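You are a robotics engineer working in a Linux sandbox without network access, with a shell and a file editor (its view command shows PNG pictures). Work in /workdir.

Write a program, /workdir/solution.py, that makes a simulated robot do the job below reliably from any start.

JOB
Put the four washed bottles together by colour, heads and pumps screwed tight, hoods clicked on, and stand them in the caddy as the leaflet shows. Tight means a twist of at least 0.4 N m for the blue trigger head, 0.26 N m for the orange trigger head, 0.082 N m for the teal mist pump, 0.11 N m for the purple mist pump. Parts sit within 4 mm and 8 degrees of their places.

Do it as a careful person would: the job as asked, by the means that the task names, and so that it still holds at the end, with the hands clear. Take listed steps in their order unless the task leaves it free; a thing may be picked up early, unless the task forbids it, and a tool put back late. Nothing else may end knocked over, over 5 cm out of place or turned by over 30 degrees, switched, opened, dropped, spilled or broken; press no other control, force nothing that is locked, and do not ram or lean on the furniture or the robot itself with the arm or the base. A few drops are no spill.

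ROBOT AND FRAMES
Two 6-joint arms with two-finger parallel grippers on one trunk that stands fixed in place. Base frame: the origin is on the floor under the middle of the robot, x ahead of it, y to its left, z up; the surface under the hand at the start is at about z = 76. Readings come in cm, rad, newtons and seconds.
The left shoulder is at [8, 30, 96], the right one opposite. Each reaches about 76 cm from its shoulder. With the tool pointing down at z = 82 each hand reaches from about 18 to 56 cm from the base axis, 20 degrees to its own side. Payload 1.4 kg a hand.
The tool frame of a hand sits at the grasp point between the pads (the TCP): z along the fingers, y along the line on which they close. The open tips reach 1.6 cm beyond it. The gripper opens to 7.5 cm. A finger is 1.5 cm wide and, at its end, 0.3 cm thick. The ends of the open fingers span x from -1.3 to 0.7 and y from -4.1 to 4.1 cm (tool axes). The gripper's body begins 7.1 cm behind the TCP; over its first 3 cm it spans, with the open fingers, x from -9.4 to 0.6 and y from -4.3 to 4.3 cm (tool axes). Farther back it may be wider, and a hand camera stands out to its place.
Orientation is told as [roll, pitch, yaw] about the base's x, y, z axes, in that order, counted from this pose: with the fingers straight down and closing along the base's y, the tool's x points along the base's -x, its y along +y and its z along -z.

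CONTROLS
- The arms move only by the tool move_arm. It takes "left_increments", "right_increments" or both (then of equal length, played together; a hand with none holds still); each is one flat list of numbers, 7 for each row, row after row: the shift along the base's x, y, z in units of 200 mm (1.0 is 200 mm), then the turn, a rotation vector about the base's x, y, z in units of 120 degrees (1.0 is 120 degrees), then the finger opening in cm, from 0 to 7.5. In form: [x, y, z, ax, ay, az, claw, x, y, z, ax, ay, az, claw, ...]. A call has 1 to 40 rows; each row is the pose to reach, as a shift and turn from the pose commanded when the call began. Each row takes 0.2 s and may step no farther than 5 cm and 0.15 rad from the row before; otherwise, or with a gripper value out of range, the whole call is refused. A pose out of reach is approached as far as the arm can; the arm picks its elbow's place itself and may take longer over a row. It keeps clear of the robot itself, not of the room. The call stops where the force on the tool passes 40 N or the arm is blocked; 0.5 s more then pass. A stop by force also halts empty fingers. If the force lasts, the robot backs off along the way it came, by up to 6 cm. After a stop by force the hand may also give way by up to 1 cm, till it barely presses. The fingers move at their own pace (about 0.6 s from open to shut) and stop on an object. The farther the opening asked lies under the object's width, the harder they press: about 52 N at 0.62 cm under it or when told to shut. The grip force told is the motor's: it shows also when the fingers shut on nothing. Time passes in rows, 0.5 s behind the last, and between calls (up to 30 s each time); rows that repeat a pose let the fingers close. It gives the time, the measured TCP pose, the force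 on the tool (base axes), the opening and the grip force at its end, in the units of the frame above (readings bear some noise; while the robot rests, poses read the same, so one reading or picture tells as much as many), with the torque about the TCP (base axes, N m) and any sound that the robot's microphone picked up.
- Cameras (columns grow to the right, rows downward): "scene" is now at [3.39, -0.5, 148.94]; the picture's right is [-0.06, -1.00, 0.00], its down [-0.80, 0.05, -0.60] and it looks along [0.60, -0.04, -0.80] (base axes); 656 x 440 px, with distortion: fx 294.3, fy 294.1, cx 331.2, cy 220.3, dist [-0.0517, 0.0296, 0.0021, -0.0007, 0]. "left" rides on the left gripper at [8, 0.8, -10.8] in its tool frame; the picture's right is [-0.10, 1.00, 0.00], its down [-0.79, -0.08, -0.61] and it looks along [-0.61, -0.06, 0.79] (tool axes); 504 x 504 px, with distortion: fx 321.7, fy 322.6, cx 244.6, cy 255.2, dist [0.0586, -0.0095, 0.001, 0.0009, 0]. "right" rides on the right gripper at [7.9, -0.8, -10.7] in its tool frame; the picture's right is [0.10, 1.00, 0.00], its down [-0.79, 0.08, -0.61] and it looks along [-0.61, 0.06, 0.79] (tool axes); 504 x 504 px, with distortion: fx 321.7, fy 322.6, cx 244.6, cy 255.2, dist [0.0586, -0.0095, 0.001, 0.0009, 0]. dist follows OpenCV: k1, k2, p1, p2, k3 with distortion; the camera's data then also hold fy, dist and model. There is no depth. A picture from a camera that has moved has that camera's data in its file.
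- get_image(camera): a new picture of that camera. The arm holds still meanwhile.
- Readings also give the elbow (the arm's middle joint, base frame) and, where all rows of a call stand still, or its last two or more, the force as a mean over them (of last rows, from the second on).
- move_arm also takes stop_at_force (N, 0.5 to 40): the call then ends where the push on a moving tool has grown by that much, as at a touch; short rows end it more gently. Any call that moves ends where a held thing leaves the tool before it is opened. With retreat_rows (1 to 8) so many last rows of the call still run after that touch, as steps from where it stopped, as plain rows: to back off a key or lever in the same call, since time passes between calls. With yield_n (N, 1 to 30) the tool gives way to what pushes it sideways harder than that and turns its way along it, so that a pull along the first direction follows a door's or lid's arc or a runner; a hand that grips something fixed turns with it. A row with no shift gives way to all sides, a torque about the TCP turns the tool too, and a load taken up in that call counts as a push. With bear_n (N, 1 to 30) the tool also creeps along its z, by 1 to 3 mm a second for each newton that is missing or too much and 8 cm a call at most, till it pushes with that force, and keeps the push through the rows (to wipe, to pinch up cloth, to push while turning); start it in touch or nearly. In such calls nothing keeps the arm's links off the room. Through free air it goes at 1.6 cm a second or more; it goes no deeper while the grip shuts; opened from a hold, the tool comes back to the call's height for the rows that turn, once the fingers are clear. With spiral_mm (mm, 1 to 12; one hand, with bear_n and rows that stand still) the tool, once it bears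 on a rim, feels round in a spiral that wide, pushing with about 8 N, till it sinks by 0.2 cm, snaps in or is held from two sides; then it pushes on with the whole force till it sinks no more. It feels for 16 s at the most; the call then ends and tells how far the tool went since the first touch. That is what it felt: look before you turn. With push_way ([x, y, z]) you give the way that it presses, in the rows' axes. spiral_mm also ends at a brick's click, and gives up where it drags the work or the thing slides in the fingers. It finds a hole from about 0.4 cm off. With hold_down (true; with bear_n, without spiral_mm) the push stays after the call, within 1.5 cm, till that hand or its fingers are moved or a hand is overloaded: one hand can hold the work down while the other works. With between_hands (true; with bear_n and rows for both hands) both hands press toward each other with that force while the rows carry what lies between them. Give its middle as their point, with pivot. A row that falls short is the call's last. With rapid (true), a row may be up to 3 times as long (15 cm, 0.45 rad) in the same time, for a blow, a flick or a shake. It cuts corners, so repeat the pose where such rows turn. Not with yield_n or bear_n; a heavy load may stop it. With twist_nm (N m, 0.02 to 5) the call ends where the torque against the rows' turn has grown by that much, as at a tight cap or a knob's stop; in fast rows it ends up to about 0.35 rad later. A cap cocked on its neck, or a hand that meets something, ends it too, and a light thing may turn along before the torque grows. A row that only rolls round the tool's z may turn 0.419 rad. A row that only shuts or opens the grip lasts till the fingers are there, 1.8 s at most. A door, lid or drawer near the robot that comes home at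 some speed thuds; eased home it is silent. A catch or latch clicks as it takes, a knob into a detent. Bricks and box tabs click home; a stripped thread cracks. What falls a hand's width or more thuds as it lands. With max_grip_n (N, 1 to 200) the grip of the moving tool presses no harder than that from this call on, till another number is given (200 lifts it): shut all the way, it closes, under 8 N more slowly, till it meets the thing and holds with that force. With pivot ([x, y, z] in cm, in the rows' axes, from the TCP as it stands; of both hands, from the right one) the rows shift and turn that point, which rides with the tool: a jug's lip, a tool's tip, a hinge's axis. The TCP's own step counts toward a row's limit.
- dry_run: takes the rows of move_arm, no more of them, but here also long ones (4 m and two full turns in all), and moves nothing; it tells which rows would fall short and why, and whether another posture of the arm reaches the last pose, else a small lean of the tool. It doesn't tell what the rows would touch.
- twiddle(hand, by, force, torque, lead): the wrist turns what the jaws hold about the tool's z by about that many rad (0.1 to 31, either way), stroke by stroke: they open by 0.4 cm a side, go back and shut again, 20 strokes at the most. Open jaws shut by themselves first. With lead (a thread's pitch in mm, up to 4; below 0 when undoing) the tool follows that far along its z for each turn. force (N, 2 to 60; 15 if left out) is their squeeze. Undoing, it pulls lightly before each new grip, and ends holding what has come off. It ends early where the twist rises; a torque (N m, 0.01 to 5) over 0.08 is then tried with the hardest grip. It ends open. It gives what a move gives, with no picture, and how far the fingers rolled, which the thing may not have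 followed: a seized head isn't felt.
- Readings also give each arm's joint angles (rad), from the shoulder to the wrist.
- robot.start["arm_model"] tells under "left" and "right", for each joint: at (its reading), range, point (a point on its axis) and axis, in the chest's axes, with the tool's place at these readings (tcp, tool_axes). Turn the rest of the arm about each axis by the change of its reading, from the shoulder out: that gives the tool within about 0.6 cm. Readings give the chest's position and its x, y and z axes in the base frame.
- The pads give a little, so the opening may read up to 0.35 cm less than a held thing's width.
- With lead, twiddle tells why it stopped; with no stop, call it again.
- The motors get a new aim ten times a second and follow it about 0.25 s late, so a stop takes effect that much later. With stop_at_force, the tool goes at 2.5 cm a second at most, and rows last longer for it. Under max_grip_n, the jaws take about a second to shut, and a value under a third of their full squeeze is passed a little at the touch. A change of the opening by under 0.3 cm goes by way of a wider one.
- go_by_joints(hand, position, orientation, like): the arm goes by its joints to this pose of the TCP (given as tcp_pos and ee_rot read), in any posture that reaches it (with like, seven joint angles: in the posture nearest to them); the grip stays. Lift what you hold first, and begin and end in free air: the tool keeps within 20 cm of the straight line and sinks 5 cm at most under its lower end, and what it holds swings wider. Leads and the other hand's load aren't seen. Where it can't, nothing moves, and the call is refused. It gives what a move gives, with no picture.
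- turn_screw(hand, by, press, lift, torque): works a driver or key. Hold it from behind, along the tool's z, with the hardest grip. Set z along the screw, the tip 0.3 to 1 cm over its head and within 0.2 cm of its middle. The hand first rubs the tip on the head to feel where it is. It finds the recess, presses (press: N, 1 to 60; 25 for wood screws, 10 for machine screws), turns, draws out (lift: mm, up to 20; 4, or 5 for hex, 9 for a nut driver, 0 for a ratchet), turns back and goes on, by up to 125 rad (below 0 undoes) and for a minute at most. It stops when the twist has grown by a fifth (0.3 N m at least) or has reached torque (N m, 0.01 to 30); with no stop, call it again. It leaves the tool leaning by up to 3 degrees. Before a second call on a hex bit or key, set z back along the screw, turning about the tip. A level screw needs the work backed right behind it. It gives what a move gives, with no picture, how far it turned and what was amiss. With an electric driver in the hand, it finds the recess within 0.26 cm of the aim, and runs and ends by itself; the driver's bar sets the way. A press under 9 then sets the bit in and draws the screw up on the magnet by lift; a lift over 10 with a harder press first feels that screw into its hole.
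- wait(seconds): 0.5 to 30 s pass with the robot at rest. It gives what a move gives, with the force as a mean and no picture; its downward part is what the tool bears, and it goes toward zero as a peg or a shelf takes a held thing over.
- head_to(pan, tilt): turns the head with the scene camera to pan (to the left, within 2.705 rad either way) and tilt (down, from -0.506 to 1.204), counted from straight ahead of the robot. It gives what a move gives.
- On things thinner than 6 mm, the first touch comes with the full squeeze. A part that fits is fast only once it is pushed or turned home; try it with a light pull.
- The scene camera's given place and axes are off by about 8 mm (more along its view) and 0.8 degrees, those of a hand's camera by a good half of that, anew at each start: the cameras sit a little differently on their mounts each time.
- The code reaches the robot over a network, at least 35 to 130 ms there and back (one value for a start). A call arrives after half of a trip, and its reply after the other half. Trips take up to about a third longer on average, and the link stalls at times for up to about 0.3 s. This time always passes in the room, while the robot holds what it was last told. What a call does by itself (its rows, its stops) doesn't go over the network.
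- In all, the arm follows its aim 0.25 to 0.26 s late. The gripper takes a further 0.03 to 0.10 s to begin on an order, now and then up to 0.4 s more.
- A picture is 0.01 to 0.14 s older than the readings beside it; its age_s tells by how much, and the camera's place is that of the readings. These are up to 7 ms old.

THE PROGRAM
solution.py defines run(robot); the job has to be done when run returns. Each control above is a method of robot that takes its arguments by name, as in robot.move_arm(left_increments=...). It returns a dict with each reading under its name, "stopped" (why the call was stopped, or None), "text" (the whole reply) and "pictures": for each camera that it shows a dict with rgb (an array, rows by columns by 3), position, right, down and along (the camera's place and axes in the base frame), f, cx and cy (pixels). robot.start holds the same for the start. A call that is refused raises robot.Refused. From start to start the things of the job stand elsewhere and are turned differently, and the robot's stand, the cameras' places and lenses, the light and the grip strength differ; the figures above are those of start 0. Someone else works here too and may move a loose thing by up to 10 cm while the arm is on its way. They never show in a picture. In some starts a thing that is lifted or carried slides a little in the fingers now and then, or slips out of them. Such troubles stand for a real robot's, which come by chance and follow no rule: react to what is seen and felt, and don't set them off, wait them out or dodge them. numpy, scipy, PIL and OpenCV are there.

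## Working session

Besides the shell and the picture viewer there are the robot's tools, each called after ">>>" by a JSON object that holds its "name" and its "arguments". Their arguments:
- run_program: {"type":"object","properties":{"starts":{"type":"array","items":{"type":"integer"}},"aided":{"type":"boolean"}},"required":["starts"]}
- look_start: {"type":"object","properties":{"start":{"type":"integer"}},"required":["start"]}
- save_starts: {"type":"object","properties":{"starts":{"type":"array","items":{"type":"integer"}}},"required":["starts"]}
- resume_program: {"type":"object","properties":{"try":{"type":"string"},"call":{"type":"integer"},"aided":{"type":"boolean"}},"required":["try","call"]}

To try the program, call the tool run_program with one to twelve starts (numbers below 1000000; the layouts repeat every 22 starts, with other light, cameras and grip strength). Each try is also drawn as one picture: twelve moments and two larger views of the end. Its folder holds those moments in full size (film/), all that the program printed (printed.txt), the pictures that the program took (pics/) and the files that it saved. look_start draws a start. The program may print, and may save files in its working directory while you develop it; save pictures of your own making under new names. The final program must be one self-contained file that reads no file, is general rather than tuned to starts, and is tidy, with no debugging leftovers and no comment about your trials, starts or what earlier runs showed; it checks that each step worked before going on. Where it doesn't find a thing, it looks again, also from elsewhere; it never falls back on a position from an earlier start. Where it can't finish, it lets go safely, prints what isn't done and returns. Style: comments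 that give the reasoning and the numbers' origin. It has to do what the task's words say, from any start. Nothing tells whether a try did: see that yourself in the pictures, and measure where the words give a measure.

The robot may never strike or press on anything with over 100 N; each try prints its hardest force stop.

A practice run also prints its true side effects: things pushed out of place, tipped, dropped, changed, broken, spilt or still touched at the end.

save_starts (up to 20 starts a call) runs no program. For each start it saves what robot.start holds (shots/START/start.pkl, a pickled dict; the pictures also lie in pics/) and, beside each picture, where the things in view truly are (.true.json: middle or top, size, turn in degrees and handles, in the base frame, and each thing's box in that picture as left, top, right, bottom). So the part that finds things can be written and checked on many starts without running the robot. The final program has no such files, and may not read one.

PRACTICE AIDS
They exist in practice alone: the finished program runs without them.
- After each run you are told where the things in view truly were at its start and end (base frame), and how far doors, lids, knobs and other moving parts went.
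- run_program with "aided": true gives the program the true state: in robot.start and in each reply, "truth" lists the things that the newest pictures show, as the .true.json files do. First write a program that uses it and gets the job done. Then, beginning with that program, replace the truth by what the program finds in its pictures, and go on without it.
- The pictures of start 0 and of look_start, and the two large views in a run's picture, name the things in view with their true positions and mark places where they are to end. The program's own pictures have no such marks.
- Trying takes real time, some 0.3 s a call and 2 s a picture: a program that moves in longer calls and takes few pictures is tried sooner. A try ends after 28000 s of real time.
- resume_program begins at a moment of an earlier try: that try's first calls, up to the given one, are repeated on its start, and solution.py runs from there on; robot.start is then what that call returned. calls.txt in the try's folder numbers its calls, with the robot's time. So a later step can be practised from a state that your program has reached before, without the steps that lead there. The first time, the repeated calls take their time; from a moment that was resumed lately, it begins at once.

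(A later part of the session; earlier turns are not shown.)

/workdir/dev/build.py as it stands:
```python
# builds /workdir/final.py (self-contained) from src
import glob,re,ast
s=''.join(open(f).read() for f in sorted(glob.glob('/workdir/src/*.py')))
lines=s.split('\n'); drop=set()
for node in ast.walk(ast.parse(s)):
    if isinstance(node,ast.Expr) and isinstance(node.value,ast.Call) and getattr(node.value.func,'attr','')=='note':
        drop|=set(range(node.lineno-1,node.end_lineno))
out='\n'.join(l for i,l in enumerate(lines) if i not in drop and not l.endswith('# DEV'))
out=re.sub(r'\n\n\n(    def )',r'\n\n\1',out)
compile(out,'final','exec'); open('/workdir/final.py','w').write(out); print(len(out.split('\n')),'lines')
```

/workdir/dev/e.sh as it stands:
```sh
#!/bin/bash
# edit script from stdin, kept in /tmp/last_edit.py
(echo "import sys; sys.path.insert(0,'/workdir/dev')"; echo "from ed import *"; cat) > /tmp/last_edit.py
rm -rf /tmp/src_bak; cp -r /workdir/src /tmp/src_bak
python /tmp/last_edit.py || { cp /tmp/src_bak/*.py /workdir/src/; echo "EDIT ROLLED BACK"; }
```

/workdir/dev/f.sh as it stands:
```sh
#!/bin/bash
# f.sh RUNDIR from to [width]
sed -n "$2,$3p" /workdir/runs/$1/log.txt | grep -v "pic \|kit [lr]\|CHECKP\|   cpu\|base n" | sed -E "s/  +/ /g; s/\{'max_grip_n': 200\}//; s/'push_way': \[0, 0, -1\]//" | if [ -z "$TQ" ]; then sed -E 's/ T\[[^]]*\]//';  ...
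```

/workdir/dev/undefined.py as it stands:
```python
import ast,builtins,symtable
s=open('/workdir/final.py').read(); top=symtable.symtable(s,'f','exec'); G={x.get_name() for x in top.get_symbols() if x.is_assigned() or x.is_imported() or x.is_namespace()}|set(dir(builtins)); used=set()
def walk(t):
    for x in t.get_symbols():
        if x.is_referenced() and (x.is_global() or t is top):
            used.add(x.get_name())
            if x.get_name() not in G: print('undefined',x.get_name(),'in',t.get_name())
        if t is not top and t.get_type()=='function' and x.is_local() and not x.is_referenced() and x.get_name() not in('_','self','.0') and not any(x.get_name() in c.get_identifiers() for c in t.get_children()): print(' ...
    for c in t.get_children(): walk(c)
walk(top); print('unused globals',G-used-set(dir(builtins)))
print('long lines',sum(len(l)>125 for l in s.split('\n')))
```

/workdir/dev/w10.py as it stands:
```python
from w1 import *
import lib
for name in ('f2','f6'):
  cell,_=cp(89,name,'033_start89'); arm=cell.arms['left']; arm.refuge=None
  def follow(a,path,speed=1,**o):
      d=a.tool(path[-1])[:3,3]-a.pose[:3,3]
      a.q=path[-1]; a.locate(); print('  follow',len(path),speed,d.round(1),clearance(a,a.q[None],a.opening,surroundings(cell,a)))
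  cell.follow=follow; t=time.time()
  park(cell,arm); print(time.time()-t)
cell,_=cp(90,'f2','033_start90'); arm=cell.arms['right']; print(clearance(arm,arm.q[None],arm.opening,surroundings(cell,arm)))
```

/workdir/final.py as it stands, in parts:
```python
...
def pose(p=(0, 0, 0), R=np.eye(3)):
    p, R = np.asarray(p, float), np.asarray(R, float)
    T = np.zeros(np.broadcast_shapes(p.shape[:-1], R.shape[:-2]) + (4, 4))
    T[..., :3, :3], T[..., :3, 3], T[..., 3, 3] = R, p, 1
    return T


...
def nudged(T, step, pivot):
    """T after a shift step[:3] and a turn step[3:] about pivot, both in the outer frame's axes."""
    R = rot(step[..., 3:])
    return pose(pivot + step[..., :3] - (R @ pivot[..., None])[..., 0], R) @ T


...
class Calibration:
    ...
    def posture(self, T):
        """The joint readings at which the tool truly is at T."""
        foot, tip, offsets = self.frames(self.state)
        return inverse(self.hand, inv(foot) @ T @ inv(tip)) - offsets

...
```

```bash
cd /workdir; bash dev/e.sh <<'EOF'
sub('g_plan','''    ends = arm.posture(np.array([nudged(arm.pose, step, arm.pose[:3, 3])
                                 for step in RNG.normal(size=(200, 6)) * [1.2, 1.2, 1.2, 0.05, 0.05, 0.05]]))
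''','''    ends = arm.posture(nudged(arm.pose, RNG.normal(size=(200, 6)) * np.repeat([1.2, 0.05], 3), arm.pose[:3, 3]))
''')
EOF
cd dev; python w10.py; (timeout 540 python w2.py 0 1 2 3 4 5 6 7 8 9 10 > /tmp/w2a.txt 2>&1 &) ; timeout 540 python w2.py 11 12 13 14 16 17 18 19 20 21 > /tmp/w2b.txt 2>&1; sleep 15; cat /tmp/w2a.txt /tmp/w2b.txt | grep "start\|FAIL\|LOOP\|Error\|no station" | tr '\n' ' ' | sed -E 's/ +/ /g; s/start/\nstart/g'
```

```text
  follow 135 0.4 [-4.8 84.1 19.8] [2.]
3.065427303314209
  follow 13 0.35 [0.3 0.9 2.3] [1.26]
  follow 132 1 [-5.3 83.6 17. ] [2.]
3.752967357635498
[-0.95]

start 0 FAIL orange head [ 10.66 -31.31 78.39] 0.0s 
start 1 FAIL blue head [ 4.2 -20.28 78.76] 0.0s 
start 2 FAIL teal body [14.61 7.92 77.97] 0.0s FAIL blue head [ 9.5 -13.62 78.58] 0.0s FAIL orange head [ 9.46 -29.35 78.61] 0.0s 
start 3 FAIL orange head [ 10.05 -30.71 78.37] 0.0s 
start 4 
start 5 FAIL blue head [ 2.12 -22.69 78.75] 0.0s 
start 6 FAIL blue head [ 1.32 -23.92 78.97] 0.0s FAIL orange head [ 2.46 -30.84 78.71] 0.0s 
start 7 FAIL blue head [ 4.17 -23.23 78.69] 0.0s FAIL orange head [ 2.94 -38.04 78.45] 0.0s 
start 8 FAIL blue head [ 0.56 -24.23 78.71] 0.0s 
start 9 
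start 10 FAIL blue head [ 8.97 -15.84 78.69] 0.0s FAIL orange head [ 10.59 -35.38 78.56] 0.0s 
start 11 FAIL orange head [ -1.43 -35.65 78.79] 0.0s 
start 12 FAIL blue head [ 1.07 -24.4 78.76] 0.0s 
start 13 
start 14 FAIL blue head [ 2.47 -19.92 83.96] 0.0s FAIL orange head [ 0.48 -34.49 78.61] 0.0s 
start 16 FAIL orange head [ 10.83 -35.06 78.39] 0.0s 
start 17 FAIL blue head [ 1.82 -23.81 78.59] 0.0s 
start 18 FAIL blue head [ 10.23 -20.99 78.72] 0.0s 
start 19 FAIL orange head [ 3.42 -31.1 78.57] 0.0s 
start 20 
start 21 FAIL orange head [ 2.15 -33. 78.82] 0.0s 
```

```bash
cd /workdir; cd dev; (timeout 500 python w5.py 1:b 2 5:b 6 7 8:b > /tmp/w5a.txt 2>&1 &) ; timeout 500 python w5.py 10:b 11:o 12 14 17:b 18:b 19:o 21:o > /tmp/w5b.txt 2>&1; sleep 5; cat /tmp/w5a.txt /tmp/w5b.txt | cut -c1-110 | sed -E 's/ +/ /g; s/\| tilt.*//; s/tip .*//' | tr '\n' ';' | sed -E 's/;([0-9])/\n\1/g'
```

```text
1 blue head [ 6.7 -20.2 78.2] [ 0.98 0.04 -0.2 ]; FAILED neither a grasp nor a push frees the blue head 6s
2 teal body [19. 7.6 77.9] [ 1. -0.07 -0.01]; PUSH left ; DRAW left body m5.6 op+2.2 z0.9 
2 blue head [ 10. -11.1 78.1] [ 0.18 0.97 -0.18]; DRAW right collar m5.5 op+0.6 z0.5 
2 orange head [ 11.8 -28.8 77.8] [ 0.92 0.23 -0.33]; DRAW right tube m2.8 op+1.4 z-8.0 
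5 blue head [ 0.6 -20.6 78.2] [-0.58 0.79 -0.21]; FAILED neither a grasp nor a push frees the blue head 8s
6 blue head [ -1.1 -24.3 78.3] [-0.95 -0.16 -0.27]; FAILED neither a grasp nor a push frees the blue head 9s
6 orange head [ 2.7 -28.3 78.2] [ 0.1 0.97 -0.2 ]; DRAW right tube m4.7 op+2.2 z-1.8 
7 blue head [ 4.5 -25.7 78.1] [ 0.13 -0.97 -0.22]; DRAW right tube m2.3 op+0.6 z-8.1 
7 orange head [ 2.1 -40.4 77.7] [-0.33 -0.9 -0.29]; DRAW right collar m5.4 op+0.6 z0.2 
8 blue head [ -1.9 -23.9 78.1] [-0.97 0.12 -0.22]
10 blue head [ 9.6 -13.4 78.2] [ 0.26 0.94 -0.2 ]; DRAW right collar m5.0 op+0.9 z0.6 
11 orange head [ -3.9 -35.9 78.2] [-0.97 -0.1 -0.23]; DRAW right collar m5.4 op+0.6 z1.1 
12 purple body [18.8 12.6 77.7] [ 1. -0.03 0. ]; DRAW left body m3.1 op+0.9 z0.8 
12 blue head [ -1.4 -24.7 78.2] [-0.97 -0.12 -0.22]; FAILED neither a grasp nor a push frees the blue head 10s
14 blue head [ 0.8 -20.4 85.8] [-0.66 -0.2 0.73]; DRAW right shroud m6.5 op+2.2 z4.7 
14 orange head [ -0.3 -32.1 78.4] [-0.32 0.94 -0.09]; DRAW right collar m5.5 op+0.6 z0.9 
17 blue head [ -0.7 -24.2 78. ] [-0.96 -0.17 -0.22]; FAILED neither a grasp nor a push frees the blue head 8s
18 blue head [ 9.6 -23.4 78.1] [-0.23 -0.94 -0.24]; DRAW right tube m4.0 op+1.4 z-5.9 
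19 orange head [ 5.8 -30.3 78. ] [ 0.93 0.3 -0.2 ]; DRAW right tube m3.6 op+2.2 z-4.2 
21 orange head [ 0.3 -34.7 78.3] [-0.74 -0.64 -0.21]; DRAW right collar m4.0 op+0.6 z1.3 ;
```

```bash
cd /workdir; for r in 93 96 100; do L=$(grep -n "FAILED.*slipped" runs/033_start$r/log.txt | head -1 | cut -d: -f1); echo "== $r"; sed -n "1,${L}p" runs/033_start$r/log.txt | grep "PICK" | tail -1 | cut -c1-170; bash dev/f.sh 033_start$r $((L-6)) $((L)) 260; done; L=$(grep -n "FAILED the fingers missed" runs/033_start89/log.txt | head -1 | cut -d: -f1); bash dev/f.sh 033_start89 $((L-14)) $((L+12)) 150;  grep -n -A14 "STEP click" runs/033_start*/log.txt | grep "hood n" | cut -c1-140
```

```text
== 93
   PICK blue body left neck m3.7 op+2.2 z11.2 | tilt81 az-82 p[-13.6   7.7  87.9] lw0.35 -> tilt82 az-67 p[-13.4 -33.   87.8] lw0.31
 #447 t868.0 l n10 p[34.61, -34.24, 88.33] F[1.9, -3.7, -0.5] o4.62/0.0 
 fit124 blue body n159 sup0.96 d[-0.2 0.02 -0.05] r[-0.4 -0. 0. ] -> [-13.63 -33.04 76.55] ax[-0. 0.01 1. ] 
 #449 t878.8 l n37 p[25.65, 54.81, 107.91] F[-0.4, -0.5, -0.6] o4.62/0.1 
 #450 t881.5 r n28 p[45.81, -45.28, 95.47] F[0.7, -0.3, 0.6] o0.0/34.3 ['heard: thud', 'stopped in row 10 (right hand): the held thing left the tool; the commanded pose is now the measured one'] STOP stopped in row 10 (right hand): the held thing left the tool
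 FAILED the blue head slipped in the fingers
== 96
   PICK orange body left body m7.0 op+0.9 z4.0 | tilt49 az50 p[-5.  37.2 80.7] lw0.72 -> tilt50 az-69 p[-14.1 -20.5  80.6] lw0.35
 #675 t1231.4 l n4 p[50.18, 32.71, 82.78] F[0.1, -0.4, -0.6] o4.91/55.2 {'stop_at_force': 25} 
 fit170 orange body n138 sup0.86 d[ 0.04 -0. -0.01] r[-0.6 0.8 -0. ] -> [-4.65 37.78 79.37] ax[0.01 0.01 1. ] 
 fit171 orange body n139 sup0.87 d[ 0.04 -0. -0.01] r[-0.9 1. -0. ] -> [-4.67 37.75 79.37] ax[0.02 0.02 1. ] 
 #677 t1240.8 l n39 p[41.28, -25.21, 84.61] F[-0.2, 1.5, 0.5] o0.0/39.8 ['heard: thud', 'stopped in row 39 (left hand): the held thing left the tool; the commanded pose is now the measured one'] STOP stopped in row 39 (left hand): the held thing left the tool;
 FAILED the orange body slipped in the fingers
== 100
   PICK purple body left body m3.1 op+0.9 z0.3 | tilt38 az-25 p[14.6 13.  78.4] lw0.19
 fit60 purple body n59 sup0.37 d[0.17 0.86 1.09] r[-8.5 1.4 -0.3] -> [-4.95 20.32 84.05] ax[0.14 0.92 0.36] 
 fit61 purple body n94 sup0.43 d[-0. -0.38 -1.68] r[ 1.3 -0.7 -0.3] -> [-5.2 18.57 80.86] ax[ 0.11 0.58 -0.81] 
 fit62 purple body n29 sup0.55 d[0.03 0.07 0.66] r[-0.1 0.2 -0.1] -> [-5. 20. 83.17] ax[0.08 0.57 0.82] 
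 fit63 purple body n96 sup0.43 d[ 0.28 1.11 -1.15] r[24. -4.4 0.3] -> [-5.18 18.38 80.99] ax[ 0.11 0.55 -0.83] 
 fit64 purple body n24 sup0.29 d[ 0.06 0.51 -0.19] r[-7.5 1. -0. ] -> [-5.02 20. 82.66] ax[0.04 0.3 0.95] 
 #210 t415.2 l n2 p[49.11, 23.97, 82.76] F[-1.5, 0.5, 0.1] o0.0/37.4 ['stopped in row 1 (left hand): the held thing left the tool; the commanded pose is now the measured one'] STOP stopped in row 1 (left hand): the held thing left the tool; the commanded pose 
 FAILED the purple body slipped in the fingers
 PICK purple hood right hood m22.6 op+2.2 z2.8 | tilt0 az-56 p[-15.1 -25. 79.6] lw0.96 -> tilt0 az-126 p[-12.8 -15.2 88.6] lw0.60
 #409 t751.1 r n16 p[34.01, -40.75, 93.5] F[2.7, -1.0, -0.2] o3.78/0.0 
 #410 t752.1 r n1 p[34.05, -40.73, 93.48] F[0.5, -0.4, 0.0] o4.37/0.1  
 fit110 purple hood n43 sup1.00 d[-0.05 -0.04 0.01] r[-0.2 -0. 0. ] -> [-15.11 -25.04 76.61] ax[-0. 0. 1.] 
 #412 t753.8 r n4 p[33.81, -40.75, 83.88] F[-0.2, 0.6, 1.4] o4.37/0.0 
 fit111 purple hood n65 sup1.00 d[ 0.05 -0.08 0.01] r[-0.4 -0.1 -0. ] -> [-15.06 -25.12 76.61] ax[-0. 0.01 1. ] 
 #414 t755.0 r n2 p[33.84, -40.84, 82.68] F[0.2, -0.1, 0.5] o4.37/0.0 
 #415 t756.0 r n2 p[33.94, -40.82, 81.65] F[0.0, -0.5, 1.8] o4.37/0.0 
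 #416 t757.5 r n3 p[33.94, -40.96, 79.23] F[-0.2, -0.2, 1.7] o4.37/0.1 {'stop_at_force': 20} 
 #417 t758.6 r n1 p[33.94, -40.91, 79.18] F[-0.7, 0.0, 0.3] o0.0/42.4  
 FAILED the fingers missed the purple hood
 #418 t759.6 r n1 p[33.93, -40.96, 79.19] F[-0.6, 0.4, 0.6] o4.42/0.0  
 #419 t762.0 r n5 p[33.72, -40.82, 83.71] F[-0.4, 0.3, -1.8] o4.42/0.1 {'stop_at_force': 25} 
 #420 t764.6 r n10 p[25.76, -54.72, 107.77] F[1.2, -2.4, 3.4] o4.42/0.1 
 #422 t769.0 r n17 p[28.25, -48.38, 98.19] F[0.6, -1.3, 1.2] o4.42/0.0 
 purple hood search 2 [1.]
 END purple hood 1 0.7732296770030158 0.9791204
 END purple hood 1 0.8526419452836536 0.9642787
 STEP put the purple hood on
```

```bash
cd /workdir; grep -c "STEP click" runs/033_start*/log.txt | tr '\n' ' '; L=$(grep -n "FAILED" runs/033_start107/log.txt | head -1 | cut -d: -f1); bash dev/f.sh 033_start107 $((L-22)) $((L+4)) 150;  L=$(grep -n "FAILED the orange body lies" runs/033_start93/log.txt | head -1 | cut -d: -f1); bash dev/f.sh 033_start93 $((L-9)) $((L+3)) 150; grep -n "twist" runs/033_start9[345]/log.txt | grep -v "#" | awk '{print $3}' | tr '\n' ' '
```

```text
runs/033_start100/log.txt:1 runs/033_start107/log.txt:0 runs/033_start89/log.txt:1 runs/033_start90/log.txt:0 runs/033_start93/log.txt:0 runs/033_start94/log.txt:1 runs/033_start95/log.txt:0 runs/033_start96/log.txt:1  #134 t246.3 r n3 p[43.5, -13.24, 86.68] F[-1.7, -1.6, 1.5] o2.28/54.2 {'stop_at_force': 20} 
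 #135 t247.3 r n2 p[43.64, -13.4, 86.4] F[0.4, 0.2, 1.6] o2.28/54.5 
 #136 t248.3 r n2 p[43.53, -13.28, 86.15] F[3.4, 1.3, 5.5] o2.28/54.3 {'stop_at_force': 20} 
 #137 t249.7 r n4 p[43.57, -13.34, 86.18] F[-0.4, 0.8, 2.9] o2.28/53.9 {'bear_n': 3, } 
 #138 t250.9 r n1 p[43.49, -13.32, 85.97] F[-1.0, -0.9, 0.3] o3.2/0.0  
 #139 t252.5 r n5 p[43.54, -13.44, 90.33] F[-0.8, -0.1, -1.3] o3.2/0.0 
 fit26 teal bottle n179 sup0.99 d[0.02 0.2 0.15] r[-0.4 0.1 -0. ] -> [-11.15 -3.97 76.75] ax[0. 0.01 1. ] 
 PICK teal hood right hood m22.9 op+2.2 z2.5 | tilt2 az32 p[-10.9 -12.5 79.3] lw0.76 -> tilt0 az-100 p[-11.1 -3.9 88.4] lw0.45
 #141 t258.3 r n9 p[43.7, -22.37, 93.16] F[6.9, 1.2, 1.0] o3.2/0.1 
 #142 t259.3 r n1 p[43.69, -22.4, 93.17] F[-1.4, 0.9, 0.1] o4.39/0.0  
 fit27 teal hood n44 sup1.00 d[-0.02 0.01 0.02] r[-0.1 -0.3 -0. ] -> [-10.89 -12.52 76.62] ax[-0. 0. 1.] 
 #144 t261.0 r n4 p[43.64, -22.03, 83.65] F[1.0, -0.1, 0.9] o4.39/0.1 
 teal hood MISSING
 fit28 teal hood n67 sup0.04 d[0.08 0.06 0.01] r[-0. 0.1 -0. ] -> [-10.82 -12.45 76.61] ax[0. 0. 1.] 
 fit29 teal hood n67 sup0.03 d[0.34 0.19 0.01] r[-0.1 0.1 -0. ] -> [-10.56 -12.33 76.61] ax[0. 0. 1.] 
 fit30 teal hood n69 sup0.18 d[-1.45 -1.22 -0. ] r[0.8 0.1 0. ] -> [-12.35 -13.71 76.6 ] ax[ 0. -0.01 1. ] 
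 FAILED the teal hood is not where it was
 #146 t262.3 r n2 p[43.62, -22.09, 83.5] F[1.4, 1.0, -0.5] o4.39/0.1 {'stop_at_force': 25} 
 #147 t266.4 r n17 p[25.49, -55.03, 107.68] F[0.2, -0.6, 1.8] o4.39/0.1 
 fit168 orange body n169 sup0.79 d[0.03 0.11 0. ] r[-1. -0.2 0.3] -> [-10.08 29.76 80. ] ax[ 0.17 -0.99 0. ] 
 fit169 orange body n170 sup0.80 d[0.04 0.08 0.02] r[-1.1 -0.2 0.3] -> [-10.07 29.72 80.01] ax[ 0.17 -0.99 0.01] 
 #649 t1230.1 r n4 p[40.46, 16.74, 83.33] F[-5.9, -7.3, -0.1] o7.38/0.1 
 fit170 orange body n293 sup0.51 d[-0.09 0.25 -0.1 ] r[ 0.9 0.1 -0.5] -> [-10.11 29.98 79.99] ax[ 0.16 -0.99 -0.01] 
 fit171 orange body n300 sup0.67 d[ 0.12 -0.36 -0.5 ] r[6.5 1.1 0.6] -> [-10.01 29.32 80.18] ax[ 0.18 -0.98 -0.11] 
 fit172 orange body n303 sup0.68 d[ 0.19 -0.43 -0.43] r[6.3 1.1 0.1] -> [-9.88 29.26 80.23] ax[ 0.17 -0.98 -0.11] 
 FAILED the orange body lies otherwise than it seemed
 #651 t1231.5 r n2 p[40.49, 16.73, 83.37] F[-0.9, -1.8, 1.0] o7.38/0.1 {'stop_at_force': 25} 
 STEP screw the orange head on
0.03 -0.01 0.33 0.62 0.03 -0.02 0.29 -0.12 0.17 0.36 0.40 0.46 0.09 0.06 0.14 -0.10 0.30 0.34 0.41 0.37 0.43 0.54 0.63 0.62 0.70 0.67 0.86 1.19 0.04 0.08 -0.09 0.23 0.25 0.29 0.33 0.34 0.38 0.46 0.43 0.71 0.91 0.05 -0.01 0.00 0.13 0.43 0.32 0.39 0.50 0.05 -0.05 -0.08 0.36 0.55 0.67 0.05 0.04 -0.16 0.23 0.33 0.42 0.46 0.57 0.58 0.65 0.74 0.72 0.85 1.03 0.05 0.10 -0.13 0.23 0.28 0.36 0.36 0.49 0.43 0.44 0.55 0.42 0.68 0.90 0.03 -0.03 0.27 0.43 0.58 0.05 -0.02 0.37 0.54 0.08 0.03 -0.09 0.27 0.34 0.36 0.43 0.60 0.64 0.61 0.63 0.64 0.73 0.89 0.72 0.53 0.62 0.81 0.99 0.08 0.04 -0.15 -0.21 0.23 0.38 0.41 0.49 0.46 0.53 0.73 0.55 0.79 0.73 
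```

```bash
cd /workdir; for r in 100 89 94 96; do L=$(grep -n "STEP click" runs/033_start$r/log.txt | head -1 | cut -d: -f1); sed -n "$L,$((L+40))p" runs/033_start$r/log.txt | grep "hood n\|snap\|pop" | sed -E 's/ +/ /g' | cut -c1-150; done; cat src/i_shift.py | sed -n 330,430p
```

```text
 fit44 teal hood n51 sup1.00 d[-0. -0. -0.] r[ 0.3 -0.3 0. ] -> [-12.81 -12.03 85.82] ax[-0.01 -0. 1. ] 
 #163 t326.7 r n4 p[41.26, -5.99, 90.05] F[0.7, 1.2, 12.8] T[-0.02, 0.21, 0.02] o0.76/0.1 {'bear_n': 12, 'push_way': [0, 0, -1]} ['heard: snap'] 
 fit36 teal hood n51 sup0.99 d[ 0.01 -0. 0.02] r[ 0.1 -0.4 0. ] -> [-10.69 -5.98 85.86] ax[-0. 0. 1.] 
 #180 t310.9 r n4 p[39.33, -20.04, 90.05] F[0.1, 0.0, 6.2] T[0.01, 0.05, 0.04] o0.76/0.1 {'bear_n': 6, 'push_way': [0, 0, -1]} ['heard: snap'] 
 fit30 teal hood n51 sup0.97 d[ 0. -0. 0.02] r[-0.1 0. 0. ] -> [-10.7 -10.38 85.86] ax[ 0. -0. 1.] 
 #151 t266.3 r n4 p[38.73, -20.4, 89.42] F[1.1, 0.1, 4.0] T[-0.02, 0.02, 0.0] o0.75/0.1 {'bear_n': 6, 'push_way': [0, 0, -1]} ['heard: snap'] 
 fit34 teal hood n61 sup0.99 d[0.02 0.02 0.03] r[0.6 0.4 0. ] -> [-10.39 -9.38 85.86] ax[ 0. -0.02 1. ] 
 #164 t285.8 r n4 p[44.05, -13.88, 89.71] F[0.7, -0.7, 12.7] T[-0.1, 0.05, -0.01] o0.71/0.4 {'bear_n': 12, 'push_way': [0, 0, -1]} ['heard: snap'] 
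        for left, risk, move in (s for pusher in pushers for s in pusher.strokes(start, outlook, 300 if first else 900)):
            key = tuple(carry(move[3], np.array([-3 * UP, 3 * UP]))[:, :2].ravel() // 1)
            if left < now - 1:
                best = min(best, (left + spent + risk, first or move), key=lambda b: b[0])
            if key not in seen:
                seen.add(key)
                heapq.heappush(queue, (left + spent + risk, next(count), spent + risk, move[3], first or move))
    cell.note('text', 'OUTLOOK', now, best[0], tried)
    return best[1]


def push(cell, thing, arm, T, stroke, outcome):
    cell.note('text', 'PUSH', thing, arm.hand, at(T, pushing_tip(arm)), T[:3, 2], stroke, outcome[:3, 3], outcome[:3, 2])
    tip, opening = at(T, pushing_tip(arm)), arm.opening * bool(arm.held)

    def way_out(start):
        return clearance(arm, arm.posture(np.array([backed(start, back) for back in WAY_IN])), opening,
                         cell.scenery(thing), arm.load).min()
    thing.pushes += 1
    approach(cell, arm, thing, lambda: T, opening)
    T = shifted(T, tip - at(T, pushing_tip(arm)))
    if way_out(T) < 0 or thing.shape.gap(thing.pose, tip[None])[0] < 0.1:
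        raise Failed(f'the {thing} lies otherwise than it seemed')
    come_in(cell, arm, T)
    thing.pose, thing.missing, thing.inspected = outcome, True, False
    cell.line(arm, shifted(T, stroke), stop_at_force=12)
    # Back along the stroke it might take the thing along again, so it goes only as far as it must.
    clear = next((A for A in blend(arm.pose, T, np.linspace(0.1, 1, 7)) if way_out(A) > 0.3), T)
    cell.line(arm, clear, stop_at_force=20)
    arm.refuge = backed(clear, BACK)
    retreat(cell, arm)
    view = cell.hand_view(arm)
    if arm.held:
        see_held(cell, arm, view)
    if not refit(cell, thing, [view], resting(thing, 0.8, 10), 6, 0.86):
        thing.missing = not search(cell, thing, [Evidence(view, cell.loose(thing))])
        thing.pose = outcome if thing.missing else thing.pose
    find_missing(cell, thing.colour)
    if thing.missing:
        raise Failed(f'the {thing} is lost')


def field_round(cell, thing):
    level(thing)
    x, y, _ = thing.middle
    return Field(cell.scenery(thing), (x - 32, y - 32, BENCH_TOP - 0.5), (x + 32, y + 32, 104), True)


def find_draw(cell, field, thing, arms, firmly=False):
    """The arguments of draw_out(), or None. Firmly means with more room, and not by a tube, on
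    which a head swings about."""
    choices, least = [], 0.25 if firmly else 0.12
    for arm in arms:
        picks = []
        for _ in range(4):
            grasps = Grasps(thing.shape, thing.pose, 40000)
            grasps.keep((grasps.what != 'tube') | (not firmly))
            grasps.keep(field.arm(arm, thing.pose @ grasps.tool, grasps.opening, least, WAY_IN) > least)
            picks += find_picks(arm, thing.shape, thing.pose, 0, standing_by(cell, arm, thing), grasps, 20)[:4]
        choices += [sorted(picks, key=lambda p: -p.merit)] * bool(picks)
    for margin, picks in itertools.product((0.6, 2 * least), sorted(choices, key=lambda picks: -picks[0].merit)):
        found = find_way_out(field, thing, picks, margin)
        if found:
            return found


def work_free(cell, thing):
    """One move toward freeing a thing that no grasp can lift straight up."""
    if (lift_needed(cell, thing, thing.pose) or 0) > 3:
        raise Failed(f'no grasp reaches the {thing}')
    field = field_round(cell, thing)
    found = find_draw(cell, field, thing, cell.free_arms())
    if found:
        return draw_out(cell, thing, *found)
    found = find_push(cell, field, thing, cell.free_arms())
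    if not found:
        raise Failed(f'neither a grasp nor a push frees the {thing}')
    push(cell, thing, *found)


def prod(cell, arm):
    """Before a held pump or head goes into its bottle, its tube serves to push out what lies stuck
    of the next colour, or of one that had to be put off. Returns whether it has made a push."""
    colours = list(CLOSURE)[:list(CLOSURE).index(arm.held.colour) + 2]
    for thing in cell.things:
        if thing.colour not in colours or thing is arm.held or thing.missing or thing.standing or thing.pushes > 15:
            continue
        lift = lift_needed(cell, thing, thing.pose)
        if lift and any(find_picks(a, thing.shape, thing.pose, lift, standing_by(cell, a, thing),
                                   Grasps(thing.shape, thing.pose, 20000), 1) for a in cell.arms.values()):
            continue
        inspect(cell, thing)
        field = field_round(cell, thing)
        if not find_draw(cell, field, thing, cell.arms.values(), firmly=True):
            found = find_push(cell, field, thing, [arm])
            if found:
                push(cell, thing, *found)
                return True
    return False
```

```bash
cd /workdir; ls; cat solution.py; wc -l src/*.py; free -m
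```

```text
dev
final.py
final_028.py
pics
runs
shots
solution.py
src
src_bak1
src_bak2
src_bak3
src_bak4
src_bak5
src_bak6
start0
v
import sys
sys.path.insert(0,'/workdir/dev')
from drv import *
CAP.update(t=3000,fails=12)
run=main(lib.run)
   263 src/a_geom.py
    58 src/b_arm.py
   155 src/c_models.py
   227 src/d_view.py
    62 src/e_calib.py
   297 src/f_cell.py
   548 src/g_plan.py
   334 src/g_sight.py
   226 src/g_track.py
   212 src/h_hands.py
   428 src/i_shift.py
   278 src/j_screw.py
   185 src/k_job.py
  3273 total
               total        used        free      shared  buff/cache   available
Mem:            3984         381        3484          13         374        3603
Swap:              0           0           0
```

```bash
cd /workdir; python dev/build.py && python dev/undefined.py | tail -20; cp -r src src_bak7; (nohup sh -c 'while true; do echo "$(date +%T) $(free -m | awk "/Mem/{print \$3, \$7}") $(ps -eo rss,comm --sort=-rss | grep -i python | head -12 | awk "{printf \"%d \", \$1/1024}")"; sleep 30; done' > /tmp/mem.log 2>&1 &)
```

```text
3254 lines
unused local shapes __init__
unused local parts trace
unused local without loose
unused local stops follow
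unused local base find_kit
unused local side probes
unused local elbow limb_clearance
unused local handles __init__
unused local opening room
unused local width room
unused local name genexpr
unused local grow in_the_way
unused local count first_guesses
unused local colour find_missing
unused local planned draw_out
unused local k __init__
unused local start way_out
unused local what work
unused globals {'finger', 'run'}
long lines 12
```

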